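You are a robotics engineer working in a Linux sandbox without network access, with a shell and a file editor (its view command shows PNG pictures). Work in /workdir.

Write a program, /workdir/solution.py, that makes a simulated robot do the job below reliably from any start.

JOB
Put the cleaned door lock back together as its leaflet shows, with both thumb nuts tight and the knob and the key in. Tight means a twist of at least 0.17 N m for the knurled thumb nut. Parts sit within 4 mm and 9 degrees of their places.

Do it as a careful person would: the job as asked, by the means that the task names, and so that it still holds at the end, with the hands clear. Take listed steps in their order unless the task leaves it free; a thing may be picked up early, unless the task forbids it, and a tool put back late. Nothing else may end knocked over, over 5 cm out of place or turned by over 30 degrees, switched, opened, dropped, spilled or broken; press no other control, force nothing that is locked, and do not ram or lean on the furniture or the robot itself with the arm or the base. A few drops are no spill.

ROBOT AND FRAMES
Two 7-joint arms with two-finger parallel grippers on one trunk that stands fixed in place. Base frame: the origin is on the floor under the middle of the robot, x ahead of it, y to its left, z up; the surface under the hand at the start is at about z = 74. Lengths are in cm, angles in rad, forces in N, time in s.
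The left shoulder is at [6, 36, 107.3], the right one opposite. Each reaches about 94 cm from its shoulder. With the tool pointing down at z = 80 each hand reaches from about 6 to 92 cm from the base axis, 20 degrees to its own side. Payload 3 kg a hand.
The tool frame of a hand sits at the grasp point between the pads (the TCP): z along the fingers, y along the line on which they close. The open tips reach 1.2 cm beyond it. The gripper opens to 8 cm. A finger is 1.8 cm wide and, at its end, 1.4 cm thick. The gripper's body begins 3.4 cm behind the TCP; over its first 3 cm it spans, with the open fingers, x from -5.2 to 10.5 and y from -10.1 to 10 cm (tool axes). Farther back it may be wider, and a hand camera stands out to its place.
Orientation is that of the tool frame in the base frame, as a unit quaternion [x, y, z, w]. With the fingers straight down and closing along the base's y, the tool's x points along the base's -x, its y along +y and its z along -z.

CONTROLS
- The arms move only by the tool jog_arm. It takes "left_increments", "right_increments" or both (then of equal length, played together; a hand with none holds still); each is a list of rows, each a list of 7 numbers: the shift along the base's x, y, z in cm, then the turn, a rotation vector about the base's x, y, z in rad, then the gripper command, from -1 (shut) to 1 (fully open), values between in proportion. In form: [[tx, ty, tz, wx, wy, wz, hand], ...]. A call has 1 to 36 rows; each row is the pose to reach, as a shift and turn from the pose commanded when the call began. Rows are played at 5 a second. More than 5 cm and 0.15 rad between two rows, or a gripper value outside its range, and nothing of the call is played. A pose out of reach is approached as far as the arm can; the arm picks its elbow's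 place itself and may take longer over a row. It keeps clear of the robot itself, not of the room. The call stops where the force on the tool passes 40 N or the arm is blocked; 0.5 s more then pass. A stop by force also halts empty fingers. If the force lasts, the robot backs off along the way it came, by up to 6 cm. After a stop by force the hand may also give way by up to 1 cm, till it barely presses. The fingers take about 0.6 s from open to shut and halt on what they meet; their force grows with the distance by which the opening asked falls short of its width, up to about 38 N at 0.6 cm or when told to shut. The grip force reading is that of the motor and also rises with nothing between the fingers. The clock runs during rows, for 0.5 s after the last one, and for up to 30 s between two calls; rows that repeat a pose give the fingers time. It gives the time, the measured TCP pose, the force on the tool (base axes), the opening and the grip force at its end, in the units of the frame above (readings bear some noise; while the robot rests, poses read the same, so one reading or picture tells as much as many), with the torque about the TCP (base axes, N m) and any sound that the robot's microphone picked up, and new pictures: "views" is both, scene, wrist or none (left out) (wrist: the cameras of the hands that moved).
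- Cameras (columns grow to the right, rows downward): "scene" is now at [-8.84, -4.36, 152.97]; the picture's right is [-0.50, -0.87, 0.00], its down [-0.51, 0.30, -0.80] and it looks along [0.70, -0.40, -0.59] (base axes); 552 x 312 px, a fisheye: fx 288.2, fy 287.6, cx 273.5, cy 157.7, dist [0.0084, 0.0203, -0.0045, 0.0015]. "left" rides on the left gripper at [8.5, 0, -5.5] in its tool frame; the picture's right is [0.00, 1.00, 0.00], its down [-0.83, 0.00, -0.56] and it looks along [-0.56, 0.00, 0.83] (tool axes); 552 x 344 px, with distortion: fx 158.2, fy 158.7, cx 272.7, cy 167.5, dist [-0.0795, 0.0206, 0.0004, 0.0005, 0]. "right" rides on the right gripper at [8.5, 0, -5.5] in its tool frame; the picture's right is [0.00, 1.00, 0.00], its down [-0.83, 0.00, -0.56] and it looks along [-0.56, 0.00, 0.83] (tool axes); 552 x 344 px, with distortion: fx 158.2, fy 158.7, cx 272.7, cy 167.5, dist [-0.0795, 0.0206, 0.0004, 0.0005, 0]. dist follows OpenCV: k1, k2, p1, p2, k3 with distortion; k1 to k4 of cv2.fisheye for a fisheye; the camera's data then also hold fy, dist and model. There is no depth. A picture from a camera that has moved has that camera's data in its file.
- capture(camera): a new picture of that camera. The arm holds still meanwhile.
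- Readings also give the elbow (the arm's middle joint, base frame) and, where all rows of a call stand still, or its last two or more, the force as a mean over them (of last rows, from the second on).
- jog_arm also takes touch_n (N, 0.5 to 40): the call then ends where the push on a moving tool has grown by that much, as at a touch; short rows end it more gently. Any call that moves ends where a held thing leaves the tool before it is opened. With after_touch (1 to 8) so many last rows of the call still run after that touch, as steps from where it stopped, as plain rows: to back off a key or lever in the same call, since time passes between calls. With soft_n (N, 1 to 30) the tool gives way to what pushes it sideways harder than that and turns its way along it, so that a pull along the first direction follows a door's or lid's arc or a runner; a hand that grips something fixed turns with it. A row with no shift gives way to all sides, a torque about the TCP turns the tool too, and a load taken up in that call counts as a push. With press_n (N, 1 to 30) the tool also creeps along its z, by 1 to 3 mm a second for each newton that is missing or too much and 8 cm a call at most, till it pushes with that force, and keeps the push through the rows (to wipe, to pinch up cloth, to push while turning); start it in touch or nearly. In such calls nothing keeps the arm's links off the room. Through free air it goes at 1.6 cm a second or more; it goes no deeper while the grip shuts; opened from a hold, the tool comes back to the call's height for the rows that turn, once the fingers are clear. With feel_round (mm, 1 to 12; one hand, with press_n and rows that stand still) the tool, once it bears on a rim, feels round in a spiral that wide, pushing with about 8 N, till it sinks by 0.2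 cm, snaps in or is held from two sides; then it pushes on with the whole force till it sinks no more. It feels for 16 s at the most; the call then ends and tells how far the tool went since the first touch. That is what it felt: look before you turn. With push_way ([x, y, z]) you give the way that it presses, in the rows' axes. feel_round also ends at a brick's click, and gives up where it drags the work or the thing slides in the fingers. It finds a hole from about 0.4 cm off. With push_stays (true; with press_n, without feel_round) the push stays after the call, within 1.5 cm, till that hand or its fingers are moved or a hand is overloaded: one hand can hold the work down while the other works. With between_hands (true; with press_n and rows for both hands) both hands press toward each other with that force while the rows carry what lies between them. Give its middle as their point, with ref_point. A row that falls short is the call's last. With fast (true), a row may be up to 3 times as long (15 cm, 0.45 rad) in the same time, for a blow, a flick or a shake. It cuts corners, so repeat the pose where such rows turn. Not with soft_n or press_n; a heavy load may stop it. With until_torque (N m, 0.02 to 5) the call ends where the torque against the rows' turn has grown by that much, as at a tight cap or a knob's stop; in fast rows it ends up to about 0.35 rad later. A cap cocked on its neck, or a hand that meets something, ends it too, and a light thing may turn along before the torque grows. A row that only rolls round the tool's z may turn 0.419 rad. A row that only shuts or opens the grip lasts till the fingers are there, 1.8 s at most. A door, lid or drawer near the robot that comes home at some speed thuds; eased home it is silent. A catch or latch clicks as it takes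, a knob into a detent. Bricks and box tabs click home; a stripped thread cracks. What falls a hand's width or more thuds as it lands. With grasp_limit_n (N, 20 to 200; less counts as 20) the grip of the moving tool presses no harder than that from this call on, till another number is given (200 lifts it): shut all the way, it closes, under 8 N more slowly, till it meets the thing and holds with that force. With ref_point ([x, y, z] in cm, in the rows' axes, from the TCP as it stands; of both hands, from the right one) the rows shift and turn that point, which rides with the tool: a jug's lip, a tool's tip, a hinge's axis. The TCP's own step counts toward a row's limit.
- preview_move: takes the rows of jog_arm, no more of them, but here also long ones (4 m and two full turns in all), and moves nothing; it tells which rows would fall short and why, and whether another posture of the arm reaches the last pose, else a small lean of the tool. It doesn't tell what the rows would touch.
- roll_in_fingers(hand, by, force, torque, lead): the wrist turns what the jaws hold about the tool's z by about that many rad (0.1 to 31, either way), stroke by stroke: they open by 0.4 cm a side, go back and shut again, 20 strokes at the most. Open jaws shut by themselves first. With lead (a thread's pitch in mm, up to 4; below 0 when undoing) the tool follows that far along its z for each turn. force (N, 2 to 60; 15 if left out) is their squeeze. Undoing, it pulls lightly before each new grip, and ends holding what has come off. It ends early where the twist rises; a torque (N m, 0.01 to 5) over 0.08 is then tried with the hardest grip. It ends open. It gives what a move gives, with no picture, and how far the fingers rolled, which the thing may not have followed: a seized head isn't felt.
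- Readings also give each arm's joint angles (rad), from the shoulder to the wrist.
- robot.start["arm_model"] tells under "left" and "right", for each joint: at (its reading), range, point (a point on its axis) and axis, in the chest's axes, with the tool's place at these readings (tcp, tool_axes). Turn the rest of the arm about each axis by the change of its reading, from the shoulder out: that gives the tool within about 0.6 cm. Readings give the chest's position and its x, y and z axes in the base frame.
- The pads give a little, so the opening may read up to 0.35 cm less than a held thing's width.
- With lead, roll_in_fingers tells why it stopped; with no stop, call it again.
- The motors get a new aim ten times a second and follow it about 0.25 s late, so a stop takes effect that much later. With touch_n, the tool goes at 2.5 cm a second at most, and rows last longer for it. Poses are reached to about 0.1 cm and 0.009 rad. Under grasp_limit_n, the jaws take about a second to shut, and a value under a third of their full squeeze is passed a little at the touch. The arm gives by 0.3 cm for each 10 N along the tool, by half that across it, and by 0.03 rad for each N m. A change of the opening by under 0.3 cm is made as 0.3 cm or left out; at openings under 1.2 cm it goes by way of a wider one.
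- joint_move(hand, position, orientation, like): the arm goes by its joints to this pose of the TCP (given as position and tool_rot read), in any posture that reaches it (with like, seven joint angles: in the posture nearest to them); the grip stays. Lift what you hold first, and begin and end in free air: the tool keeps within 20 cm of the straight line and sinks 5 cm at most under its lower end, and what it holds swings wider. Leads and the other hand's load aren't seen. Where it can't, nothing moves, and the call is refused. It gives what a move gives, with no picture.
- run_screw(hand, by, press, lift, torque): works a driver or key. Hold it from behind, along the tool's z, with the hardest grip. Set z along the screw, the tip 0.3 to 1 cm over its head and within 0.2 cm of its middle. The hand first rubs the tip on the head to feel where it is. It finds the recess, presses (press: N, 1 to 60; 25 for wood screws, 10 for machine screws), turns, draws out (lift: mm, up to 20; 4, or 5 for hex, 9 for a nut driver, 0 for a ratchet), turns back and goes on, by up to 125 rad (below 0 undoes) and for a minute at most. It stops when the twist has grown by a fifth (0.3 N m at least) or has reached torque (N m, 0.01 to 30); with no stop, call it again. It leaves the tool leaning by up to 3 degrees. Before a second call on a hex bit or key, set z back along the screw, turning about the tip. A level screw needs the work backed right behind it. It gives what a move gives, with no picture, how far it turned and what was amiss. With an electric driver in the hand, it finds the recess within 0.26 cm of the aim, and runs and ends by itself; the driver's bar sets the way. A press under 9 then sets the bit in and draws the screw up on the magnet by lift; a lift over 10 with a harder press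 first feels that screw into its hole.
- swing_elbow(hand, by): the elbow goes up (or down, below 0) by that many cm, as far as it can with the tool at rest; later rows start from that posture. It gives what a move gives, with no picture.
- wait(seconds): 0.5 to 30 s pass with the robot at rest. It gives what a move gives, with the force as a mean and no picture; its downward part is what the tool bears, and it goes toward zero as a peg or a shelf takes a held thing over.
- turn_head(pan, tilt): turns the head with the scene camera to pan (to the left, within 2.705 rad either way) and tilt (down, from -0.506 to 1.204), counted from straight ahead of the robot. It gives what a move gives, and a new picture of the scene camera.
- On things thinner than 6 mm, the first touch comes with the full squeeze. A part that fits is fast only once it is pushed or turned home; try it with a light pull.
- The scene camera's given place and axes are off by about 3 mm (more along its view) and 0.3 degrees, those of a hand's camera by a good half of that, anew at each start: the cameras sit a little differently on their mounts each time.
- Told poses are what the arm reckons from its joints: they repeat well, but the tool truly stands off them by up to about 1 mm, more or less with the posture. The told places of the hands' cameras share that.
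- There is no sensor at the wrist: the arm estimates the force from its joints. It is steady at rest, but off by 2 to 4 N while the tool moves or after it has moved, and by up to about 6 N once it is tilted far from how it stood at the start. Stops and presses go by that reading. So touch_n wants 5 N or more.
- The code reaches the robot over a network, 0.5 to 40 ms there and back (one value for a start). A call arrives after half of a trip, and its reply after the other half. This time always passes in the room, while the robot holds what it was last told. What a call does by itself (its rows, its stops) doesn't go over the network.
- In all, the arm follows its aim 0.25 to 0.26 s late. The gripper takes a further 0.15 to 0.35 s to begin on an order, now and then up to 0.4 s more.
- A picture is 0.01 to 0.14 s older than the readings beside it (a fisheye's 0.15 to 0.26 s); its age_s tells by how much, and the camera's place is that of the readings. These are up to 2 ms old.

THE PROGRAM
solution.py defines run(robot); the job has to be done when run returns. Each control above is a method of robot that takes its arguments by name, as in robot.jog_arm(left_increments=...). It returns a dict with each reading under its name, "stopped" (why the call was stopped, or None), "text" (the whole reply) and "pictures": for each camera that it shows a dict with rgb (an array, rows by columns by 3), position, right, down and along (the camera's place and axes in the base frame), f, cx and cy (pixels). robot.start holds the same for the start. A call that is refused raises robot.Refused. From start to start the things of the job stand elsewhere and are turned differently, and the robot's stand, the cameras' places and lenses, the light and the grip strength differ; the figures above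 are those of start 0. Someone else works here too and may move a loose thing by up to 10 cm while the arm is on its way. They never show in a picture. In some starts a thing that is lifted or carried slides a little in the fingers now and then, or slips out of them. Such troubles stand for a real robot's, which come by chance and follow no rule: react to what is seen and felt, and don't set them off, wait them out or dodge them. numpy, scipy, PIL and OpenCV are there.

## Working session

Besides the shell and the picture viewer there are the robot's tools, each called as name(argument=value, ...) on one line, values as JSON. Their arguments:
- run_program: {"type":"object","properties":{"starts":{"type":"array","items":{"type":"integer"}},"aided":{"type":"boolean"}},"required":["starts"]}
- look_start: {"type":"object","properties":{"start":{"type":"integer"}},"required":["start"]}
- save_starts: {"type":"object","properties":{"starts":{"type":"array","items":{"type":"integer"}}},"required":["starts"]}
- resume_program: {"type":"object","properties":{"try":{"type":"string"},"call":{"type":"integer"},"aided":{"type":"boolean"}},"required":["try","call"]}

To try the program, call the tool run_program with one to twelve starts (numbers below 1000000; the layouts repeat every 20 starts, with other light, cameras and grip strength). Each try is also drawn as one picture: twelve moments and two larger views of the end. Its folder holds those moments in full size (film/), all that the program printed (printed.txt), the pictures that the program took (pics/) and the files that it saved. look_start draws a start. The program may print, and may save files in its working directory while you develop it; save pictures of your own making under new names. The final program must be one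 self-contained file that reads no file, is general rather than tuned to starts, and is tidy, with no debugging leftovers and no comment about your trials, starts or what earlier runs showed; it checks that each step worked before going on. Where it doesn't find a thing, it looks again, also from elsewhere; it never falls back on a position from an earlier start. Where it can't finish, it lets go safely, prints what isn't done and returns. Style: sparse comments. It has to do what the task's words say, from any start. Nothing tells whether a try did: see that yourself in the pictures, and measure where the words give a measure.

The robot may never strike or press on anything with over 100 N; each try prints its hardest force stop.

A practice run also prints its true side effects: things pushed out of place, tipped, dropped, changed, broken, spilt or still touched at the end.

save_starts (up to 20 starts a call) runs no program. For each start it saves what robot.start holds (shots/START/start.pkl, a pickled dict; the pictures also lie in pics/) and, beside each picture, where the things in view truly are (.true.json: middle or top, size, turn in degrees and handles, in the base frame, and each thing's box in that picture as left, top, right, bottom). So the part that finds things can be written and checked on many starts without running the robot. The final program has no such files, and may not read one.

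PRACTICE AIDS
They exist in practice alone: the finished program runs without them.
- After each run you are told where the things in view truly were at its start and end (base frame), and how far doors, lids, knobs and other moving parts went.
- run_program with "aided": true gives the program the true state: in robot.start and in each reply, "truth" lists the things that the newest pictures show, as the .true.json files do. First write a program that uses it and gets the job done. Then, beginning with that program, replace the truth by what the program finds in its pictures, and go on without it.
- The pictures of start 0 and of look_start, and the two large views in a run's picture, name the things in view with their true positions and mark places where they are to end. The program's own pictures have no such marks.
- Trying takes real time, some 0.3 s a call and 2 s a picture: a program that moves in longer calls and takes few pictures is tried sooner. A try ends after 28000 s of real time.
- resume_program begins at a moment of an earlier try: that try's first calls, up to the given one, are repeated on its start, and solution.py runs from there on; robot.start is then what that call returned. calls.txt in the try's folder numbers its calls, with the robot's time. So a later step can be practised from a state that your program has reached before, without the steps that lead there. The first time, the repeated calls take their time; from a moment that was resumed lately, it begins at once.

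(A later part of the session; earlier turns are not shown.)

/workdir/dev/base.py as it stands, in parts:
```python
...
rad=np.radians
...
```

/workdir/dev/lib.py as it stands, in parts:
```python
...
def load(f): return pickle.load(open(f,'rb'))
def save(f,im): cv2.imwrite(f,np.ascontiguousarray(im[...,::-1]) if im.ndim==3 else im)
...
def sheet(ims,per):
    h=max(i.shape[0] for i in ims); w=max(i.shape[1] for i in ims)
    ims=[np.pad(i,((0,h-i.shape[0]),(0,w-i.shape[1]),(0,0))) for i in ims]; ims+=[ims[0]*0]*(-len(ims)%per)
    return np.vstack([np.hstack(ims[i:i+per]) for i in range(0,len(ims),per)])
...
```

```bash
cd /workdir && cat src/b_shapes.py src/d_arm.py dev/lib.py dev/meas.py dev/util.py
```

```text
# The lock's frame lies under the middle of the case, with the bolts' heads toward -x and the latch at +y.
FLOOR, LEDGE, RIM, STUD_TOP = 0.3, 2.0, 2.3, 3.0
STUDS = ((-5.0, 0.7), (5.4, -2.4))
PIN, HUB, KEYHOLE = (0.7, -1.6), (2.2, 2.4), (-1.4, -3.8)
BOARD, BOARD_THICKNESS = box(-26.5, 26.5, -19.5, 13.5), 0.9
KNOB_HOLDER, KEY_HOLDER = (14.8, 3.2), (22.6, 3.2)

CASE = Shape(
    Prism(0, FLOOR, box(-7.5, 7.5, -5, 5)),
    Prism(FLOOR, RIM, np.array([(-7.5, -3.0), (-7.5, -5), (7.5, -5), (7.5, 5), (-7.5, 5), (-7.5, 3.4), (-7.15, 3.4),
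                                (-7.15, 4.65), (7.15, 4.65), (7.15, -4.65), (-7.15, -4.65), (-7.15, -3.0)])),
    Prism(FLOOR, RIM, box(-7.5, -7.15, -0.2, 1.4)),
    *[Prism(FLOOR, LEDGE, box(6.58, 7.15, 4.05, 4.65) * signs) for signs in itertools.product((1, -1), (1, -1))],
    *[Prism(FLOOR, LEDGE, disc(*stud, 0.47)) for stud in STUDS],
    *[Prism(LEDGE, STUD_TOP - 0.1, disc(*stud, 0.29)) for stud in STUDS],
    Prism(FLOOR, 1.75, disc(*PIN, 0.27)),
    Prism(FLOOR, 0.43, disc(*HUB, 1.1), disc(*HUB, 0.9)),
    Prism(FLOOR, 0.4, disc(*KEYHOLE, 0.6), disc(*KEYHOLE, 0.42)),
    *[Prism(FLOOR, 0.7, box(-4.6, -4.1, 2.4 + 0.48 * s, 2.4 + 0.82 * s)) for s in (1, -1)],
    *[Prism(FLOOR, 0.55, box(4.9, 6.6, 2.4 + 0.63 * s, 2.4 + 0.92 * s)) for s in (1, -1)],
    spacing=0.12, cell=0.05)
DEAD_BOLT = Shape(
    Prism(0, 1.55, box(-5.5, -2.2, -1.28, 1.28)),
    Prism(0, 0.3, box(-2.2, 5.47, -1.1, 1.1), box(2.88, 4.72, -0.36, 0.36)),
    Prism(0.3, 1.23, disc(0.67, 0, 0.25)), spacing=0.1)
LEVER = Shape(Prism(
    0, 0.35, mirrored((-2.9, 1.0), (-2.82, 1.19), (-2.62, 1.28), (0.45, 1.28), (2.28, 0.83), (2.62, 0.62), (2.86, 0.2)),
    disc(1.98, 0, 0.33), mirrored((-2.1, 0.57), (-1.32, 0.57), (-1.32, 0.28), (-0.82, 0.28), (-0.82, 0.57), (-0.05, 0.57))))
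LATCH = Shape(
    Prism(0, 1.55, np.array([(-6.4, -0.88), (-6.4, -0.35), (-5.33, 0.88), (-3.67, 0.88), (-3.67, -0.88)])),
    Prism(0, 1.07, box(-3.67, 1.77, -0.4, 0.4)),
    Prism(0, 0.82, box(1.77, 6.38, -2.02, 2.02), box(2.2, 5.83, -1.59, 1.59)), spacing=0.1)
FOLLOWER = Shape(
    Prism(0, 1.58, disc(0, 0, 0.82), box(-0.4, 0.4, -0.4, 0.4)),
    *[Prism(0.38, 1.0, box(-0.25, 0.25, 0.7 * s, 1.35 * s)) for s in (1, -1)], spacing=0.06)
SPRING = Shape(Prism(-1.5, 1.5, disc(0, 0.6, 0.58), axis=0), spacing=0.06)
COVER = Shape(
    Prism(0, 0.28, box(-7.04, 7.04, -4.53, 4.53), *[disc(*stud, 0.33) for stud in STUDS], disc(*HUB, 0.57),
          disc(*KEYHOLE, 0.38), box(-2.68, -1.7, KEYHOLE[1] - 0.22, KEYHOLE[1] + 0.22)),
    Prism(0.28, 1.4, disc(*HUB, 1.39), disc(*HUB, 0.57)), spacing=0.12, cell=0.05)
NUT = Shape(Prism(0, 1.28, disc(0, 0, 1.17), disc(0, 0, 0.28)), spacing=0.06)
KEY = Shape(
    Prism(0, 4.6, disc(0, 0, 0.28)),
    Prism(-0.22, 0.22, disc(0, 5.6, 1.2), disc(0, 5.6, 0.72), axis=1),
    Prism(-0.12, 0.12, box(-1.2, -0.2, 0.3, 1.2), axis=1), spacing=0.06)
KNOB = Shape(
    Prism(0, 2.55, box(-0.35, 0.35, -0.35, 0.35)), Prism(2.55, 2.95, disc(0, 0, 1.03)),
    Prism(2.95, 3.8, disc(0, 0, 0.8)), Ball((0, 0, 4.95), (2.2, 2.2, 1.45)), spacing=0.06)
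HOLDERS = Shape(
    Prism(0, 3.0, box(-2.2, 2.2, -2.2, 2.2) + KNOB_HOLDER, disc(*KNOB_HOLDER, 0.6)),
    Prism(0, 2.0, box(-2.2, 2.2, -1.5, 1.5) + KEY_HOLDER), spacing=0.12, cell=0.08)


class Arm:
    """One arm with its hand camera. It keeps track of the commanded pose, from which rows are counted."""

    def __init__(self, robot, side):
        self.robot, self.side = robot, side
        self.outward = 1 if side == "left" else -1
        model = robot.start["arm_model"][side]
        chest = frame(robot.start["chest position"], np.array(robot.start["chest axes"]).T)
        self.zero, self.limits = np.array(model["at"]), np.array(model["range"])
        self.pivots, self.axes = apply(chest, model["point"]), unit(np.array(model["axis"]) @ chest[:3, :3].T)
        self.zero_pose = chest @ frame(model["tcp"], Rotation.from_matrix(np.array(model["tool_axes"]).T).as_matrix())
        self.mount = np.eye(4)
        self.read(robot.start)
        self.aim, self.opening = self.pose, 8.0

    def read(self, reply):
        def own(name):
            return np.array(reply[f"{self.side}_{name}"])

        self.pose = frame(own("position"), Rotation.from_quat(own("tool_rot")).as_matrix())
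        self.joints, self.width = own("joint angles"), float(own("width"))
        self.force, self.torque = own("contact_force"), own("ft_torque")
        return reply

    def chain(self, joints):
        """The tool's pose, and each joint's pivot and axis."""
        moved, pivots, axes = np.eye(4), [], []
        for pivot, axis, by in zip(self.pivots, self.axes, joints - self.zero):
            pivots.append(apply(moved, pivot))
            axes.append(moved[:3, :3] @ axis)
            spin = turn(axis * by)
            moved = moved @ frame(pivot - spin @ pivot, spin)
        return moved @ self.zero_pose, np.array(pivots), np.array(axes)

    def solve(self, pose, joints):
        """Joint angles for a pose, with the third joint left as it is."""
        joints, free = np.array(joints, float), [0, 1, 3, 4, 5, 6]
        for _ in range(25):
            at, pivots, axes = self.chain(joints)
            error = np.r_[(pose[:3, 3] - at[:3, 3]) / 30, cv2.Rodrigues(pose[:3, :3] @ at[:3, :3].T)[0].ravel()]
            if np.abs(error).max() < 1e-3:
                joints[6] = (joints[6] - self.limits[6].mean() + np.pi) % (2 * np.pi) - np.pi + self.limits[6].mean()
                return joints
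            jacobian = np.c_[np.cross(axes, at[:3, 3] - pivots) / 30, axes][free]
            step = np.linalg.solve(jacobian @ jacobian.T + 1e-4 * np.eye(6), jacobian @ error)
            joints[free] += step * min(1, 0.6 / np.abs(step).max())
        return None

    def posture(self, pose):
        """A posture clear of the joints' ends, with the elbow up and not out toward the room."""
        to = pose[:3, 3] - self.pivots[0]
        heading = np.arctan2(to[1], to[0]) * self.axes[0, 2]
        guess = np.array([heading, 0.4, 0, 2.2, 0, 0.6, 0])
        guess[6] = rotvec(inv(self.chain(guess)[0]) @ pose)[2]
        for swing in (0, 0.3, -0.3, 0.6, -0.6, 0.9, -0.9):
            guess[2] = swing
            joints = self.solve(pose, guess)
            if joints is None:
                if swing == 0:
                    return None
                continue
            margin = np.minimum(joints - self.limits[:, 0], self.limits[:, 1] - joints)
            elbow_out = (self.chain(joints)[1][3, 1] - self.pivots[0, 1]) * self.outward
            if np.all(margin > [0.1, 0.1, 0.1, 0.015, 0.1, 0.1, 0.12]) and elbow_out < 3.5:
                return joints
        return None

    def swing_to(self, pose, joints):
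        try:
            reply = self.robot.joint_move(hand=self.side, position=pose[:3, 3].tolist(), like=joints.tolist(),
                                          orientation=Rotation.from_matrix(pose[:3, :3]).as_quat().tolist())
        except self.robot.Refused as refusal:
            raise Trouble(f"the {self.side} arm can't get there: {refusal}") from None
        self.read(reply)
        self.aim = pose
        if reply["stopped"]:
            self.aim = self.pose
            raise Trouble(f"the {self.side} arm was stopped: {reply['stopped']}")

    def move(self, pose=None, opening=None, step=3.0, rest=0, **options):
        """Goes straight to the pose; tells why it stopped on the way, if it did."""
        pose = self.aim if pose is None else pose
        if opening is not None:
            self.opening = float(np.clip(opening, 0, 8))
        twist = np.r_[pose[:3, 3] - self.aim[:3, 3], rotvec(pose @ inv(self.aim))]
        count = int(np.ceil(max(np.linalg.norm(twist[:3]) / step, np.linalg.norm(twist[3:]) / 0.12, 0.5)))
        count = min(count, 36 - rest)
        rows = [[*(twist * min(1, (i + 1) / count)).tolist(), self.opening / 4 - 1] for i in range(count + rest)]
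        reply = self.read(self.robot.jog_arm(**{f"{self.side}_increments": rows}, **options))
        short = "out of reach" in reply["text"]
        self.aim = self.pose if reply["stopped"] or short else pose
        return reply["stopped"] or ("out of reach" if short else None)

    def look(self):
        return self.robot.capture(camera=self.side)["pictures"][self.side]
import glob,os
_d=os.path.dirname(os.path.abspath(__file__))
for _f in sorted(glob.glob(_d+'/../src/*.py')): exec(compile(open(_f).read(),_f,'exec'))
import pickle
def load(f): return pickle.load(open(f,'rb'))
def save(f,im): cv2.imwrite(f,np.ascontiguousarray(im[...,::-1]) if im.ndim==3 else im)
def up(im,k): return cv2.resize(im,None,fx=k,fy=k,interpolation=cv2.INTER_CUBIC)
def sheet(ims,per):
    h=max(i.shape[0] for i in ims); w=max(i.shape[1] for i in ims)
    ims=[np.pad(i,((0,h-i.shape[0]),(0,w-i.shape[1]),(0,0))) for i in ims]; ims+=[ims[0]*0]*(-len(ims)%per)
    return np.vstack([np.hstack(ims[i:i+per]) for i in range(0,len(ims),per)])
np.set_printoptions(precision=3,suppress=True,linewidth=160)
# dimension measuring by parametric edge fit (dev only)
import numpy as np, cv2, pickle, sys
sys.path.insert(0,'dev')
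from util import *
from scipy.spatial.transform import Rotation as Rot
from scipy.optimize import least_squares
def box(x0,x1,y0,y1): return ('p',np.array([[x0,y0],[x1,y0],[x1,y1],[x0,y1]],float))
def poly(*p): return ('p',np.array(p,float))
def disc(x,y,r): return ('c',np.array([x,y,r],float))
def inside(ring,xy):
    if ring[0]=='c': return np.hypot(*(xy-ring[1][:2]).T)<ring[1][2]
    p=ring[1]; q=np.roll(p,-1,0); x,y=xy[:,:1],xy[:,1:]
    c=((p[:,1]>y)!=(q[:,1]>y))&(x<(q[:,0]-p[:,0])*(y-p[:,1])/(q[:,1]-p[:,1]+1e-12)+p[:,0])
    return c.sum(1)%2==1
def solid(M,P):
    o=np.zeros(len(P),bool)
    for z0,z1,out,*holes in M:
        k=np.flatnonzero((P[:,2]>z0)&(P[:,2]<z1)&~o)
        if not len(k): continue
        k=k[inside(out,P[k,:2])]
        for h in holes: k=k[~inside(h,P[k,:2])]
        o[k]=True
    return o
def samples(M,eye,counts,sp=0.08):
    P=[];T=[]; it=[0]
    def cnt(L):
        if it[0]>=len(counts): counts.append(max(2,int(L/sp)))
        it[0]+=1; n=counts[it[0]-1]; return (np.arange(n)+.5)/n
    for z0,z1,*rings in M:
        for kind,g in rings:
            ups=[]
            if kind=='c':
                a=cnt(6.28*g[2])*2*np.pi; xy=g[:2]+g[2]*np.c_[np.cos(a),np.sin(a)]; t=np.c_[-np.sin(a),np.cos(a)]
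                d=eye[:2]-g[:2]; b=np.arctan2(d[1],d[0]); c=np.arccos(min(0.99,g[2]/np.hypot(*d)))
                ups=[g[:2]+g[2]*np.array([np.cos(b+s*c),np.sin(b+s*c)]) for s in(1,-1)]
            else:
                xy=[];t=[]
                for a,b in zip(g,np.roll(g,-1,0)):
                    L=np.hypot(*(b-a)); s=cnt(L); xy.append(a+s[:,None]*(b-a)); t.append(np.tile((b-a)/L,(len(s),1)))
                xy=np.vstack(xy);t=np.vstack(t); ups=g
            for z in(z0,z1): P.append(np.c_[xy,np.full(len(xy),z)]);T.append(np.c_[t,np.zeros(len(t))])
            for u in ups:
                s=cnt(z1-z0); P.append(np.c_[np.tile(u,(len(s),1)),z0+s*(z1-z0)]);T.append(np.tile([0,0,1.],(len(s),1)))
    return np.vstack(P),np.vstack(T)
def visible(M,P,T,eye):
    d=eye-P; d/=np.linalg.norm(d,axis=1)[:,None]
    ok=np.ones(len(P),bool)
    for s in np.r_[0.03:0.5:0.04,0.5:6:0.1]:
        k=np.flatnonzero(ok); ok[k]=~solid(M,P[k]+s*d[k])
    a=np.where(np.abs(T[:,2:])>.5,[[1.,0,0]],[[0,0,1.]]); b=np.cross(T,a)
    n=sum(solid(M,P+0.02*(np.cos(t)*a+np.sin(t)*b)).astype(int) for t in np.arange(8)*np.pi/4+0.39)
    return ok&~((n==4)&(np.abs(T[:,2])<.5))&(n<8)
def cal(rec,c):
    pic=dict(rec['pic']); R=rec['R']; D=R@Rot.from_rotvec(c[3:6]).as_matrix()@R.T
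    pic['position']=pic['position']+R@c[:3]
    for k in('right','down','along'): pic[k]=D@pic[k]
    if len(c)>6: pic['f']*=1+c[6]; pic['fy']*=1+c[6]
    return pic
def feat(rgb):
    g=np.sqrt(cv2.GaussianBlur(rgb.astype(np.float32),(0,0),0.5)/255+0.02); y=g.mean(2)
    return np.dstack([y,1.5*(g[...,0]-g[...,1]),1.5*(g[...,1]-g[...,2])])
def search(F,uv,n,R):
    s=np.arange(-R-1,R+1.01,0.5); t=np.c_[-n[:,1],n[:,0]]
    q=uv[:,None]+s[None,:,None]*n[:,None]
    pr=sum(cv2.remap(F,*(np.float32((q+k*t[:,None])[...,i]) for i in(0,1)),cv2.INTER_CUBIC) for k in(-1,0,1))/3
    g=np.linalg.norm(pr[:,2:]-pr[:,:-2],axis=2); s=s[1:-1]
    pk=(g[:,1:-1]>=g[:,2:])&(g[:,1:-1]>=g[:,:-2])
    sc=np.where(pk,np.minimum(g[:,1:-1],0.08)**.7*np.exp(-.5*(s[1:-1]/(0.6*R))**2),0); j=sc.argmax(1)+1; i=np.arange(len(g))
    a,b,c=g[i,j-1],g[i,j],g[i,j+1]
    return s[j]+0.25*(a-c)/np.minimum(a-2*b+c,-1e-6), np.where(sc.max(1)>0,np.clip((b-0.008)/0.04,0,1),0)
def place(q): return Rot.from_euler('z',q['yaw'],degrees=True).as_matrix(),np.array([q['X'],q['Y'],q['Z']])
def fit(model,par,free,recs,c,fitcam=False,Rs=(5,4,3,2,1.5,1.5),prior=None,out=None,box_=None,k=4,perview=0):
    par=dict(par); c=np.array(c,float); Fs=[feat(r['pic']['rgb']) for r in recs]; dv=np.zeros((len(recs),3))
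    for R in Rs:
        M=model(par); Rm,t=place(par); obs=[]
        for r,F,d in zip(recs,Fs,dv):
            pic=cal(r,c); pic['position']=pic['position']+d; eye=(pic['position']-t)@Rm; counts=[]
            P,T=samples(M,eye,counts); ok=visible(M,P,T,eye)
            W=P@Rm.T+t; uv=project(pic,W); tt=project(pic,W+0.01*T@Rm.T)-uv; L=np.linalg.norm(tt,axis=1); n=np.c_[-tt[:,1],tt[:,0]]/(L[:,None]+1e-9)
            ok&=(uv[:,0]>3)&(uv[:,0]<548)&(uv[:,1]>3)&(uv[:,1]<np.where(np.abs(uv[:,0]-272)<55,275,204))&(L>0.02)&((W-pic['position'])@pic['along']>2)
            off,w=search(F,uv[ok],n[ok],R); obs.append((eye,counts,ok,uv[ok]+off[:,None]*n[ok],n[ok],w,uv[ok]))
        nf=len(free)
        def res(x):
            q=dict(par); q.update(zip(free,x[:nf])); cc=x[nf:nf+len(c)] if fitcam else c; M=model(q); Rm,t=place(q); o=[]
            D=x[-dv.size:].reshape(-1,3) if perview else dv
            for r,(eye,counts,ok,tg,n,w,_),d in zip(recs,obs,D):
                P,_=samples(M,eye,counts); o.append(w*((project(cal(r,cc),P[ok]@Rm.T+t-d)-tg)*n).sum(1))
            o.append(1.0*(x[:nf]-x0[:nf]))
            if perview: o.append(np.repeat(D.ravel()/perview*0.3,10))
            return np.concatenate(o)
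        x0=np.r_[[par[k_] for k_ in free],c if fitcam else [],dv.ravel() if perview else []]
        s=least_squares(res,x0,loss='cauchy',f_scale=R/4,max_nfev=5,diff_step=None)
        par.update(zip(free,s.x[:nf]))
        if fitcam: c=s.x[nf:nf+len(c)]
        if perview: dv=s.x[-dv.size:].reshape(-1,3)
    print('median res',np.median(np.abs(s.fun)).round(3),{k_:round(float(par[k_]),3) for k_ in free},'cam',c.round(4))
    if perview: print("dv max",np.abs(dv).max().round(3))
    if out:
        ims=[]
        for r,(eye,counts,ok,tg,n,w,uv) in zip(recs,obs):
            m=(uv.min(0)+uv.max(0))/2; h=box_; kk=k
            im=up(cv2.getRectSubPix(r['pic']['rgb'],(2*h[0],2*h[1]),(float(round(m[0]))+.5,float(round(m[1]))+.5)),kk); im=(255*(im/255.)**.7).astype(np.uint8)
            for p in uv[::2]: cv2.circle(im,tuple(np.int32(((p-np.round(m)-.5+np.array(h))*kk-.5)*16)),10,(255,0,0),-1,cv2.LINE_AA,4)
            ims.append(im)
        per=max(1,1560//ims[0].shape[1]); ims+=[ims[0]*0]*(-len(ims)%per)
        save(out,np.vstack([np.hstack(ims[i:i+per]) for i in range(0,len(ims),per)]))
    return par,c
import numpy as np, cv2, pickle
def load(f): return pickle.load(open(f,'rb'))
def project(pic,P):
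    d=np.asarray(P,float)-pic['position']
    x=d@pic['right']; y=d@pic['down']; z=d@pic['along']
    k=pic['dist']
    if pic['model']=='fisheye':
        r=np.hypot(x,y); t=np.arctan2(r,z); t2=t*t
        s=t*(1+t2*(k[0]+t2*(k[1]+t2*(k[2]+t2*k[3]))))/np.maximum(r,1e-9); a,b=x*s,y*s
    else:
        z=np.maximum(z,1e-3); x=x/z; y=y/z; r2=x*x+y*y; s=1+r2*(k[0]+r2*(k[1]+r2*k[4]))
        a=x*s+2*k[2]*x*y+k[3]*(r2+2*x*x); b=y*s+k[2]*(r2+2*y*y)+2*k[3]*x*y
    return np.stack([pic['cx']+pic['f']*a,pic['cy']+pic['fy']*b],-1)
def rect(pic,o,u,v,w,h,res,interp=cv2.INTER_CUBIC):
    a=(np.arange(int(w/res))+.5)*res-w/2; b=(np.arange(int(h/res))+.5)*res-h/2
    P=np.asarray(o,float)+a[None,:,None]*np.asarray(u,float)+b[:,None,None]*np.asarray(v,float)
    uv=project(pic,P).astype(np.float32)
    return cv2.remap(pic['rgb'],uv[...,0],uv[...,1],interp)
def save(f,im): cv2.imwrite(f,np.ascontiguousarray(im[...,::-1]) if im.ndim==3 else im)
def up(im,k): return cv2.resize(im,None,fx=k,fy=k,interpolation=cv2.INTER_CUBIC)
```

View /workdir/start0/pics/000_scene.png

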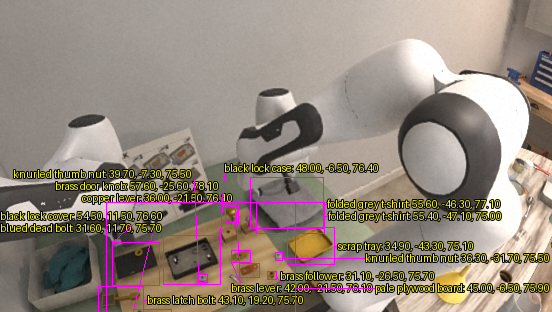

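View /workdir/start0/pics/000_left.png

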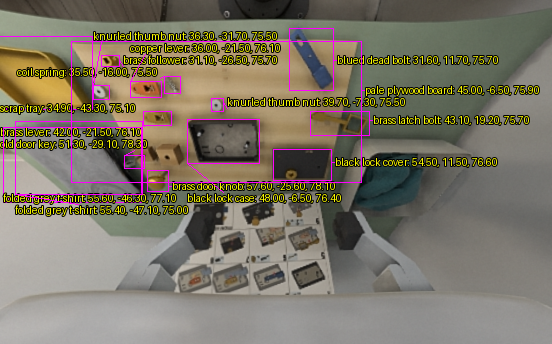

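```bash
cd /workdir && ls tmp runs/005_start0 | head -150; cat shots/0/pics/000_left.true.json | head -c 5000; cat dev/p_tour.py dev/base.py
```

```text
runs/005_start0:
calls.txt
case_0.pkl
case_1.pkl
case_2.pkl
case_3.pkl
case_4.pkl
case_5.pkl
case_6.pkl
case_o0.pkl
case_o1.pkl
case_o2.pkl
case_o3.pkl
cover_0.pkl
cover_1.pkl
cover_2.pkl
cover_3.pkl
dead_0.pkl
dead_1.pkl
dead_2.pkl
dead_3.pkl
film
film.png
fol_0.pkl
fol_1.pkl
fol_2.pkl
fol_3.pkl
key_0.pkl
key_1.pkl
key_2.pkl
key_3.pkl
knob_0.pkl
knob_1.pkl
latch_0.pkl
latch_1.pkl
latch_2.pkl
latch_3.pkl
lev1_0.pkl
lev1_1.pkl
lev1_2.pkl
lev2_0.pkl
lev2_1.pkl
lev2_2.pkl
nut_0.pkl
nut_1.pkl
nut_2.pkl
pics
printed.txt
solution.py
spring_0.pkl
spring_1.pkl
spring_2.pkl
w0.pkl
w1.pkl
w2.pkl
w3.pkl
w4.pkl
w6.pkl
w8.pkl

tmp:
a.png
b.png
c.png
case.pkl
case2.pkl
cover.png
dead.png
fol.png
latch.png
lev1.png
lev2.png
nut.png
{"time_s": 0.0, "things": [{"name": "brass latch bolt", "centre": [43.1, 19.2, 75.7], "size": [12.8, 4.0, 1.6], "yaw": 78.0, "tilt": 0, "foot_top_z": [74.9, 76.5], "box": [310, 111, 369, 135]}, {"name": "brass follower", "centre": [31.1, -26.5, 75.7], "size": [1.7, 2.8, 1.6], "yaw": 13.0, "tilt": 0, "foot_top_z": [74.9, 76.5], "box": [101, 55, 119, 66]}, {"name": "coil spring", "centre": [35.5, -16.0, 75.5], "size": [3.0, 1.2, 1.2], "yaw": -153.0, "tilt": 0, "foot_top_z": [74.9, 76.1], "box": [164, 76, 180, 93]}, {"name": "blued dead bolt", "centre": [31.6, 11.7, 75.7], "size": [11.0, 2.6, 1.6], "yaw": -140.0, "tilt": 0, "foot_top_z": [74.9, 76.5], "box": [289, 28, 333, 90]}, {"name": "brass lever", "centre": [42.0, -21.5, 76.1], "size": [5.8, 2.6, 0.4], "yaw": -90.0, "tilt": 0, "foot_top_z": [75.9, 76.3], "box": [143, 111, 171, 125]}, {"name": "copper lever", "centre": [36.0, -21.5, 76.1], "size": [5.8, 2.6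, 0.4], "yaw": -90.0, "tilt": 0, "foot_top_z": [75.9, 76.3], "box": [130, 81, 161, 97]}, {"name": "black lock cover", "centre": [54.5, 11.5, 76.6], "size": [14.1, 9.1, 1.4], "yaw": -90.0, "tilt": 0, "foot_top_z": [75.9, 77.3], "box": [273, 149, 331, 180]}, {"name": "brass door knob", "centre": [57.6, -25.6, 78.1], "size": [4.4, 4.4, 6.4], "yaw": -141.0, "tilt": 0, "foot_top_z": [74.9, 81.3], "box": [147, 170, 168, 191]}, {"name": "old door key", "centre": [51.3, -29.1, 78.3], "size": [2.5, 0.6, 6.8], "yaw": -90.0, "tilt": 0, "foot_top_z": [74.9, 81.7], "box": [124, 155, 144, 168]}, {"name": "knurled thumb nut", "centre": [39.7, -7.3, 75.5], "size": [2.4, 2.4, 1.3], "yaw": -69.0, "tilt": 0, "foot_top_z": [74.9, 76.2], "box": [211, 98, 223, 111]}, {"name": "knurled thumb nut", "centre": [36.3, -31.7, 75.5], "size": [2.4, 2.4, 1.3], "yaw": -105.0, "tilt": 0, "foot_top_z": [74.9, 76.2], "box": [93, 85, 109, 99]}, {"name": "scrap tray", "centre": [34.9, -43.3, 75.1], "size": [13.0, 9.6, 2.2], "yaw": -90.0, "tilt": 0, "foot_top_z": [74.0, 76.2], "box": [-62, 36, 92, 109]}, {"name": "folded grey t-shirt", "centre": [55.6, -46.3, 77.1], "size": [21.5, 24.4, 2.1], "yaw": -89.0, "tilt": 0, "foot_top_z": [76.1, 78.1], "box": [3, 127, 141, 202]}, {"name": "folded grey t-shirt", "centre": [55.4, -47.1, 75.0], "size": [21.5, 24.4, 2.1], "yaw": -91.0, "tilt": 0, "foot_top_z": [73.8, 76.2], "box": [15, 121, 142, 194]}, {"name": "black lock case", "centre": [48.0, -6.5, 76.4], "size": [15.0, 10.0, 3.0], "yaw": -90.0, "tilt": 0, "foot_top_z": [74.9, 77.9], "box": [187, 119, 259, 163]}, {"name": "pale plywood board", "centre": [45.0, -6.5, 75.9], "size": [53.0, 33.0, 3.9], "yaw": -90.0, "tilt": 0, "foot_top_z": [74.0, 77.9], "box": [71, 41, 361, 182]}]}def run(robot):
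    L=Arm(robot,'left'); A=Arm(robot,'right')
    L.go([35,48,108],0,[0,0,0])
    def view(name,xy,z,yaw,off=0,tilt=0):
        lean=rz(rad(yaw))@np.array([0,rad(tilt),0])
        R=join(rad(yaw),lean)
        c=np.array([xy[0],xy[1],z+5.5])-rz(rad(yaw))@np.array([off,0,0])
        p=c-R@CAM
        A.go([*A.p[:2],max(A.p[2],86)],quiet=True)
        A.go([*p[:2],max(p[2],86)],rad(yaw),lean,quiet=True)
        o=A.go(p,hold=2); print(name,o['right_joint angles'],o.get("right joints allow a turn about the tool's z of"),o['right_elbow'])
        A.snap(name)
    for k,(xy,yaw) in enumerate([((48,-6.5),0),((48,-2),0),((48,-11),0),((48,-6.5),90),((48,-6.5),180),((46,-3),180),((46,-10),180)]):
        view(f'case_{k}',xy,80.5,yaw)
    for k,yaw in enumerate([180,90,0]):
        view(f'case_o{k}',(48,-6.5),80.5,yaw,off=9)
    view('case_o3',(48,-6.5),80.5,-50,off=12)
    for n,xy,z,ys in [('lev1',(42,-21.5),78.5,(0,90)),('lev2',(36,-21.5),78.5,(0,90)),('spring',(35.5,-16),78.5,(27,117)),('nut',(39.7,-7.3),79.5,(0,90)),('fol',(31.1,-26.5),78.5,(13,103,193)),
                      ('dead',(31.6,11.7),79,(130,40,-40)),('latch',(43.1,19.2),79.5,(-12,78,168)),('cover',(54.5,11.5),79.5,(180,90,0))]:
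        view(n+'_0',xy,z,ys[0])
        for i,y in enumerate(ys):
            view(n+f'_{i+1}',xy,z,y,off=8 if n!='fol' else 6)
    view('knob_0',(57.6,-25.6),83,0,off=9)
    view('knob_1',(57.6,-25.6),83,-50,off=16)
    view('key_0',(51.2,-29.1),83.5,0,off=8.5)
    view('key_1',(51.2,-29.1),83.5,0,off=0)
    view('key_2',(51.2,-29.1),79.,0,off=15)
    view('key_3',(51.2,-29.1),83.5,90,off=4.5)
    A.go([45,-20,95],0,[0,0,0])
    for w in [8,6,4,3,2,1,0]:
        A.go(w=w,hold=5); A.snap(f'w{w}')
import numpy as np, cv2, pickle, time
from scipy.spatial.transform import Rotation as Rot

DOWN = np.array([[-1.,0,0],[0,1,0],[0,0,-1]])
def rz(a): return Rot.from_rotvec([0,0,a]).as_matrix()
def ry(a): return Rot.from_rotvec([0,a,0]).as_matrix()
def rx(a): return Rot.from_rotvec([a,0,0]).as_matrix()
CAM = np.array([8.5,0,-5.5])
rad=np.radians
def split(R,near=0.):
    q=Rot.from_matrix(R@DOWN.T).as_quat()
    yaw=2*np.arctan2(q[2],q[3]); yaw=near+(yaw-near+np.pi)%(2*np.pi)-np.pi
    return yaw, Rot.from_matrix(R@DOWN.T@rz(-yaw)).as_rotvec()
def join(yaw,lean=(0,0,0)): return Rot.from_rotvec(lean).as_matrix()@rz(yaw)@DOWN
class Arm:
    def __init__(s, robot, side):
        s.r=robot; s.side=side; s.read(robot.start); s.yaw=0.; s.sync(); s.w=min(8,robot.start[side+'_width']); s.n=0
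    def read(s,o):
        s.o=o
        s.mp=np.array(o[s.side+'_position']); s.mR=Rot.from_quat(o[s.side+'_tool_rot']).as_matrix()
        s.f=np.array(o[s.side+'_contact_force']); s.width=o[s.side+'_width']
    def sync(s): s.p=s.mp.copy(); s.yaw,s.lean=split(s.mR,s.yaw)
    def go(s,p=None,yaw=None,lean=None,w=None,step=4.5,turn=0.14,hold=0,quiet=False,**kw):
        p=s.p if p is None else np.array(p,float); yaw=s.yaw if yaw is None else yaw; lean=s.lean if lean is None else np.array(lean,float)
        if w is not None: s.w=w
        n=int(max(1,np.ceil(np.linalg.norm(p-s.p)/step),np.ceil(np.hypot(yaw-s.yaw,np.linalg.norm(lean-s.lean))/turn)))
        way=[(s.p+(p-s.p)*i/n,s.yaw+(yaw-s.yaw)*i/n,s.lean+(lean-s.lean)*i/n) for i in range(1,n+1)]
        way+=way[-1:]*hold
        while way:
            part,way=way[:20],way[20:]
            R0=join(s.yaw,s.lean)
            rows=[[float(x) for x in [*(q-s.p),*Rot.from_matrix(join(y,l)@R0.T).as_rotvec(),s.w/4-1]] for q,y,l in part]
            o=s.r.jog_arm(**{s.side+'_increments':rows},**kw); s.read(o)
            s.p,s.yaw,s.lean=part[-1]
            if o['stopped'] or 'press_n' in kw or 'soft_n' in kw: s.sync()
            elif np.linalg.norm(s.p-s.mp)>0.3: print('SHORT',o['text'][-600:]); s.sync()
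            if o['stopped']: break
        if not quiet: print('go',np.round(p,2),'->',s.mp,'err',np.round(s.mp-p,2),np.round(Rot.from_matrix(s.mR@join(yaw,lean).T).as_rotvec(),3),'w',s.width,'f',s.f,o['stopped'])
        return o
    def snap(s,name=None):
        o=s.r.capture(camera=s.side); pic=o['pictures'][s.side]
        if name: pickle.dump(dict(pic=pic,truth=o.get('truth'),p=s.mp,R=s.mR,w=s.width),open(name+'.pkl','wb'))
        return pic
```

```bash
cd /workdir && cat > dev/v1.py <<'E'
import sys; sys.path.insert(0,'dev')
from lib import *
ims=[load(f'runs/005_start0/{n}.pkl')['pic']['rgb'] for n in ['case_0','case_o2','lev1_1','spring_1','fol_1','dead_1','latch_1','cover_1','key_0']]
save('tmp/a.png',sheet(ims,3))
ims=[load(f'shots/{n}/start.pkl')['pictures']['left']['rgb'] for n in [1,5,6,8,11,12,13,16,19]]
save('tmp/b.png',sheet(ims,3))
E
python dev/v1.py
```

```text
(no output)
```

View /workdir/tmp/a.png

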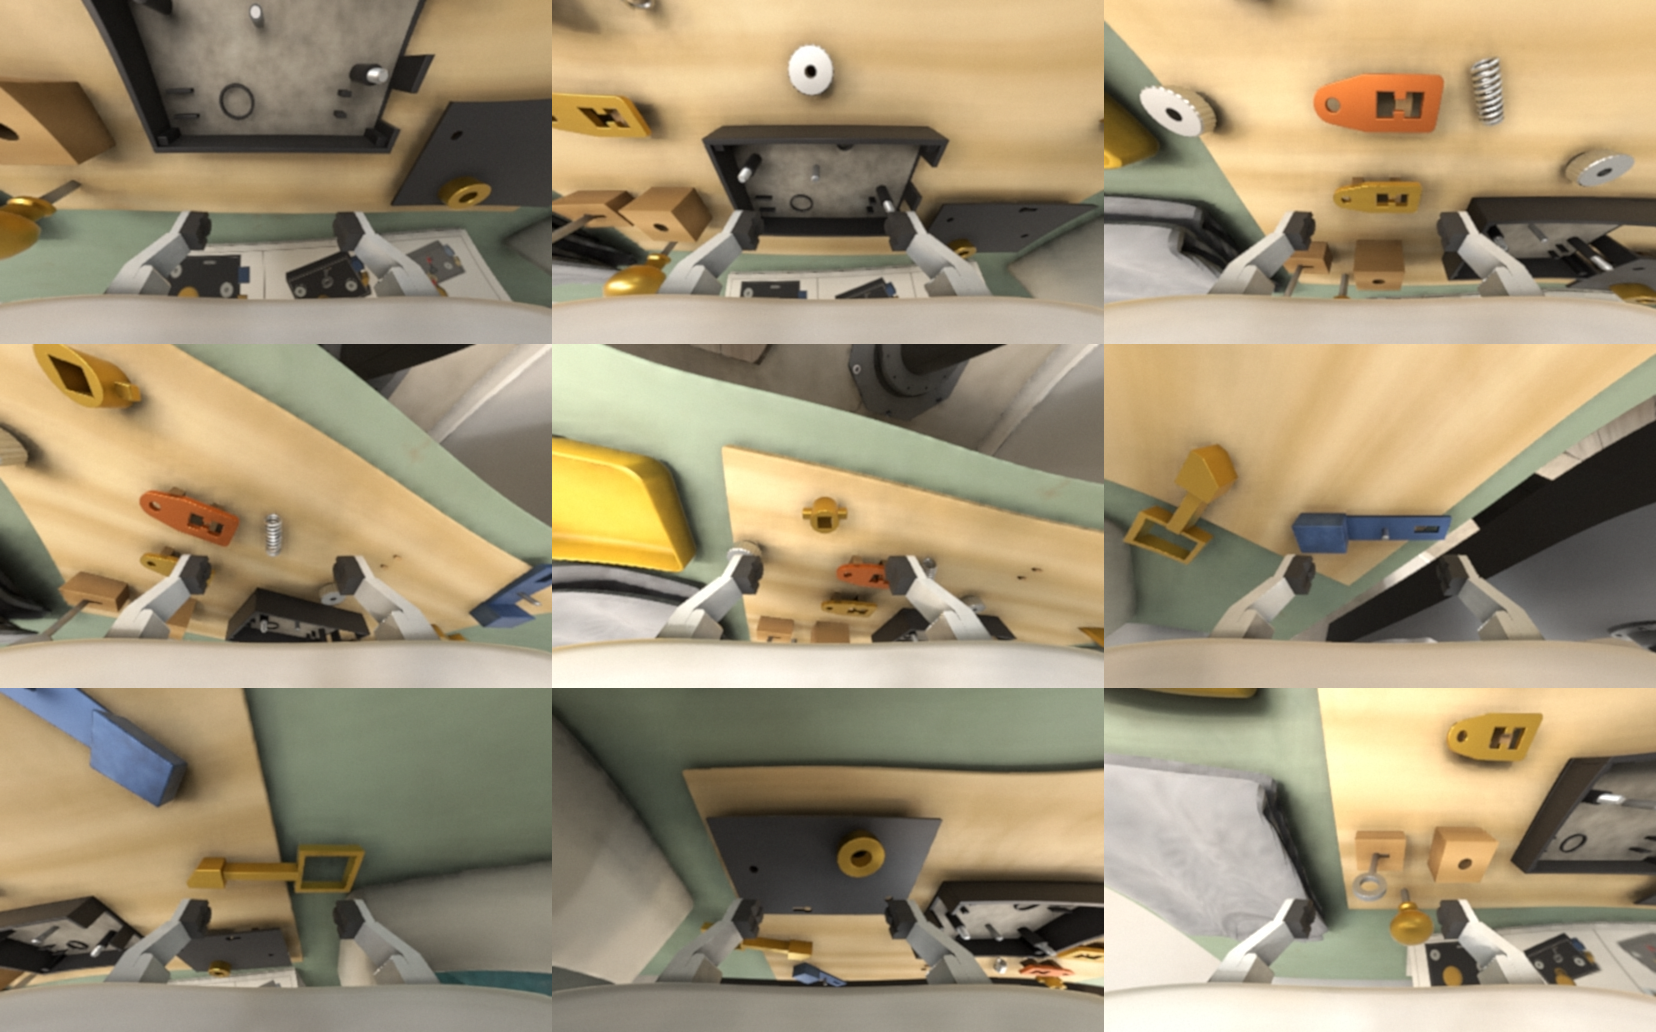

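View /workdir/tmp/b.png

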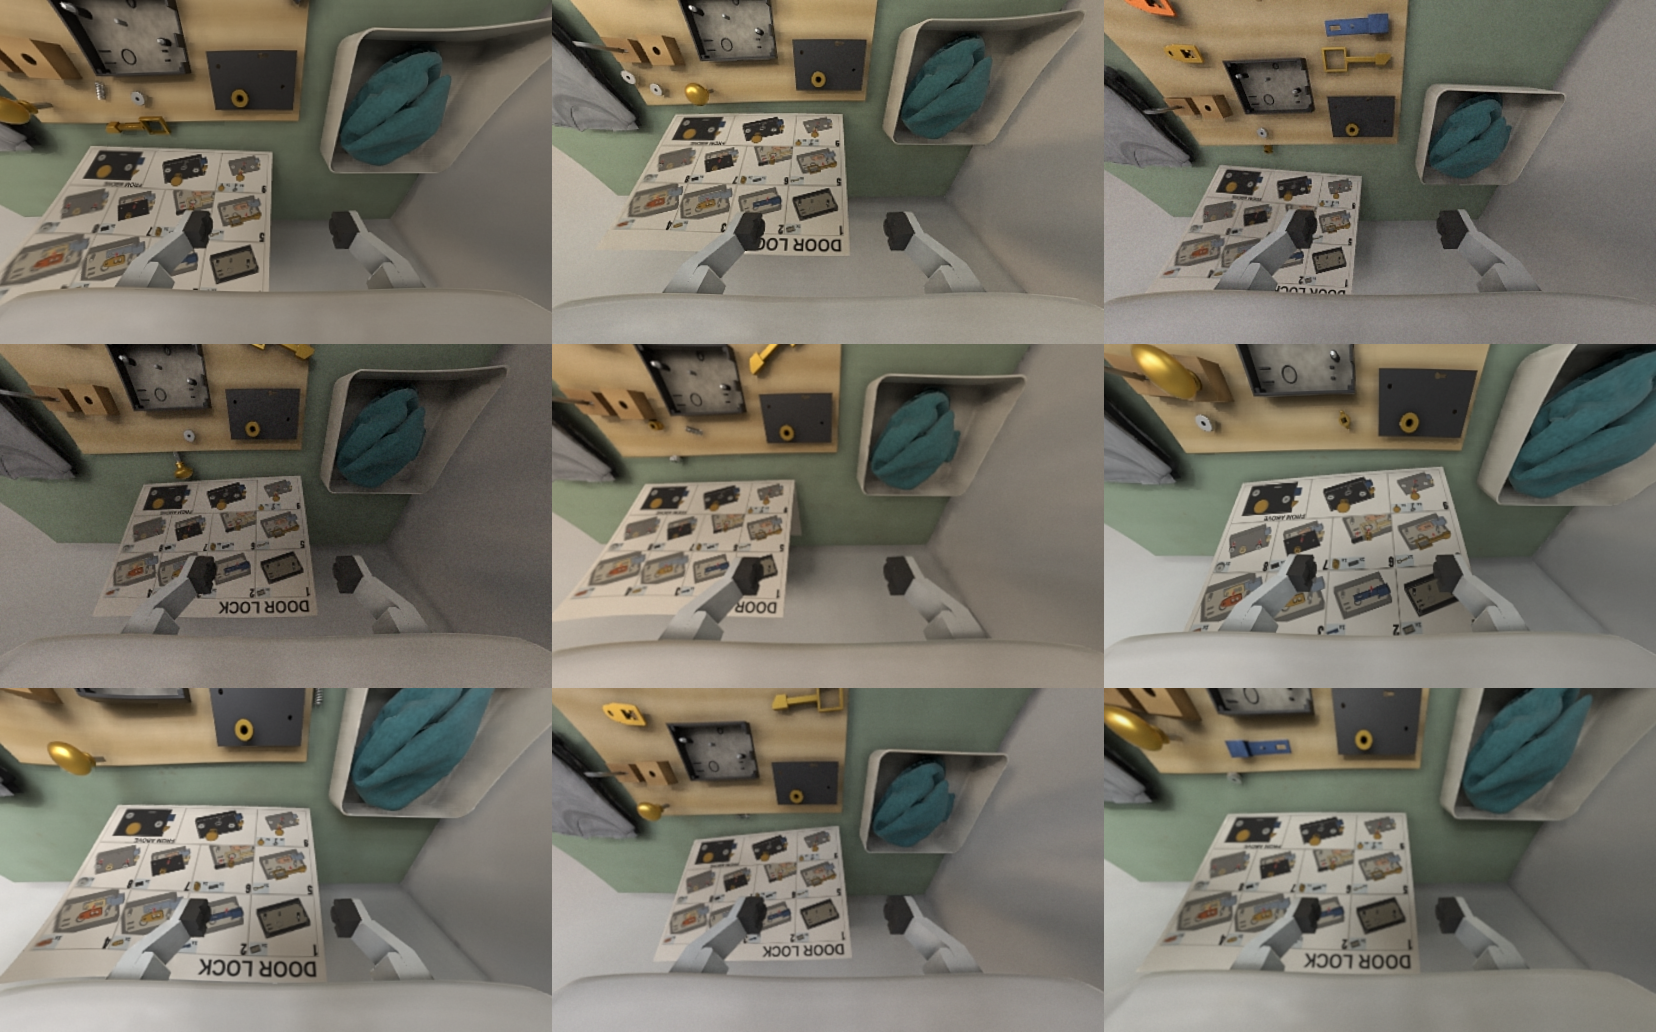

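```bash
cd /workdir && cat dev/tab.py && cat > dev/lay.py <<'E'
import sys; sys.path.insert(0,'dev')
from lib import *
import json
ims=[]
K=4.6
col={'brass latch bolt':(200,150,0),'brass follower':(160,110,0),'coil spring':(255,0,255),'blued dead bolt':(0,60,255),'brass lever':(220,200,0),'copper lever':(255,80,0),'brass door knob':(255,0,0),'knurled thumb nut':(0,170,170)}
for s in range(20):
    T={}
    for f in glob.glob(f'shots/{s}/pics/*.true.json'):
        for t in json.load(open(f))['things']: T[(t['name'],tuple(t['centre']))]=t
    im=np.full((int(58*K),int(84*K),3),255,np.uint8)
    px=lambda p:(int((36-p[1])*K),int((76-p[0])*K))
    for t in T.values():
        c=np.array(t['centre'][:2]); a=rad(t['yaw']); u=np.array([np.cos(a),np.sin(a)]); v=np.array([-u[1],u[0]])
        pts=np.array([px(c+i*u*t['size'][0]/2+j*v*t['size'][1]/2) for i,j in((1,1),(1,-1),(-1,-1),(-1,1))])
        cv2.polylines(im,[pts],True,col.get(t['name'],(90,90,90)),2 if t['name'] in col else 1)
        if t['name'] in col and (t['tilt']>3 or t['foot_top_z'][0]<74.5): cv2.putText(im,str(t['tilt']),px(c+[1,-2]),0,.4,(0,0,0))
    cv2.putText(im,str(s),(4,250),0,.7,(0,0,0),2); cv2.rectangle(im,(0,0),im.shape[1::-1],(0,0,0),1)
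    ims.append(im)
save('tmp/a.png',sheet(ims,4))
E
python dev/lay.py
```

```text
import json,glob,pickle
from collections import defaultdict
R=defaultdict(list)
for s in range(20):
    T={}
    for c in ['scene','left','right']:
        for t in json.load(open(f'shots/{s}/pics/000_{c}.true.json'))['things']:
            T[(t['name'],tuple(t.get('centre',t.get('top',[0]))))]=t
    st=pickle.load(open(f'shots/{s}/start.pkl','rb'))
    print('== start',s,st['left_position'],st['right_position'],st['head pan, tilt'],st['chest position'],st['chest axes'][0])
    for k,t in sorted(T.items()):
        R[t['name']].append((s,{a:b for a,b in t.items() if a not in('name','box')}))
for n,l in R.items():
    print(n, l[0][1].get('size'))
    for s,t in l: print('   ',s,*[v for k,v in t.items() if k!='size'])Traceback (most recent call last):
  File "/workdir/dev/lay.py", line 14, in <module>
    c=np.array(t['centre'][:2]); a=rad(t['yaw']); u=np.array([np.cos(a),np.sin(a)]); v=np.array([-u[1],u[0]])
                                       ~^^^^^^^
KeyError: 'yaw'
```

View /workdir/tmp/a.png

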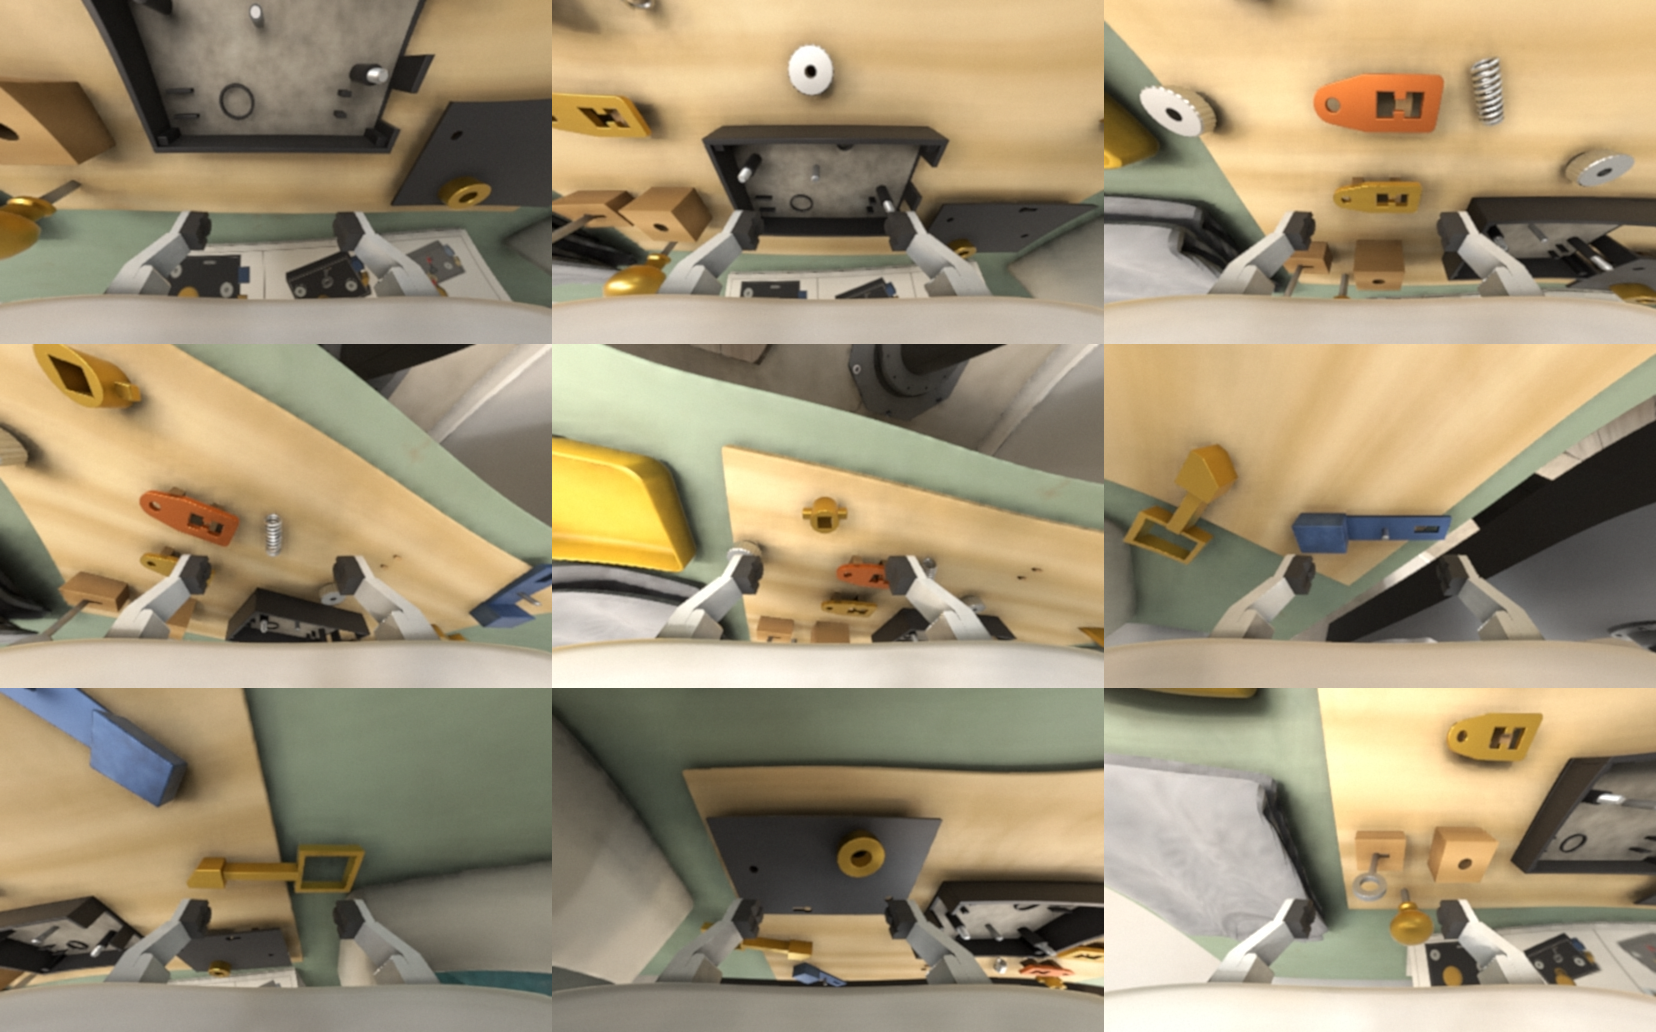

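```bash
cd /workdir && sed -i "s/a=rad(t\['yaw'\])/a=rad(t.get('yaw',0))/" dev/lay.py && python dev/lay.py && grep -h -o '{"name[^}]*}' shots/*/pics/*.true.json | grep -v yaw | sort | uniq | head
```

```text
Traceback (most recent call last):
  File "/workdir/dev/lay.py", line 15, in <module>
    pts=np.array([px(c+i*u*t['size'][0]/2+j*v*t['size'][1]/2) for i,j in((1,1),(1,-1),(-1,-1),(-1,1))])
                           ~^^^^^^^^
KeyError: 'size'
```

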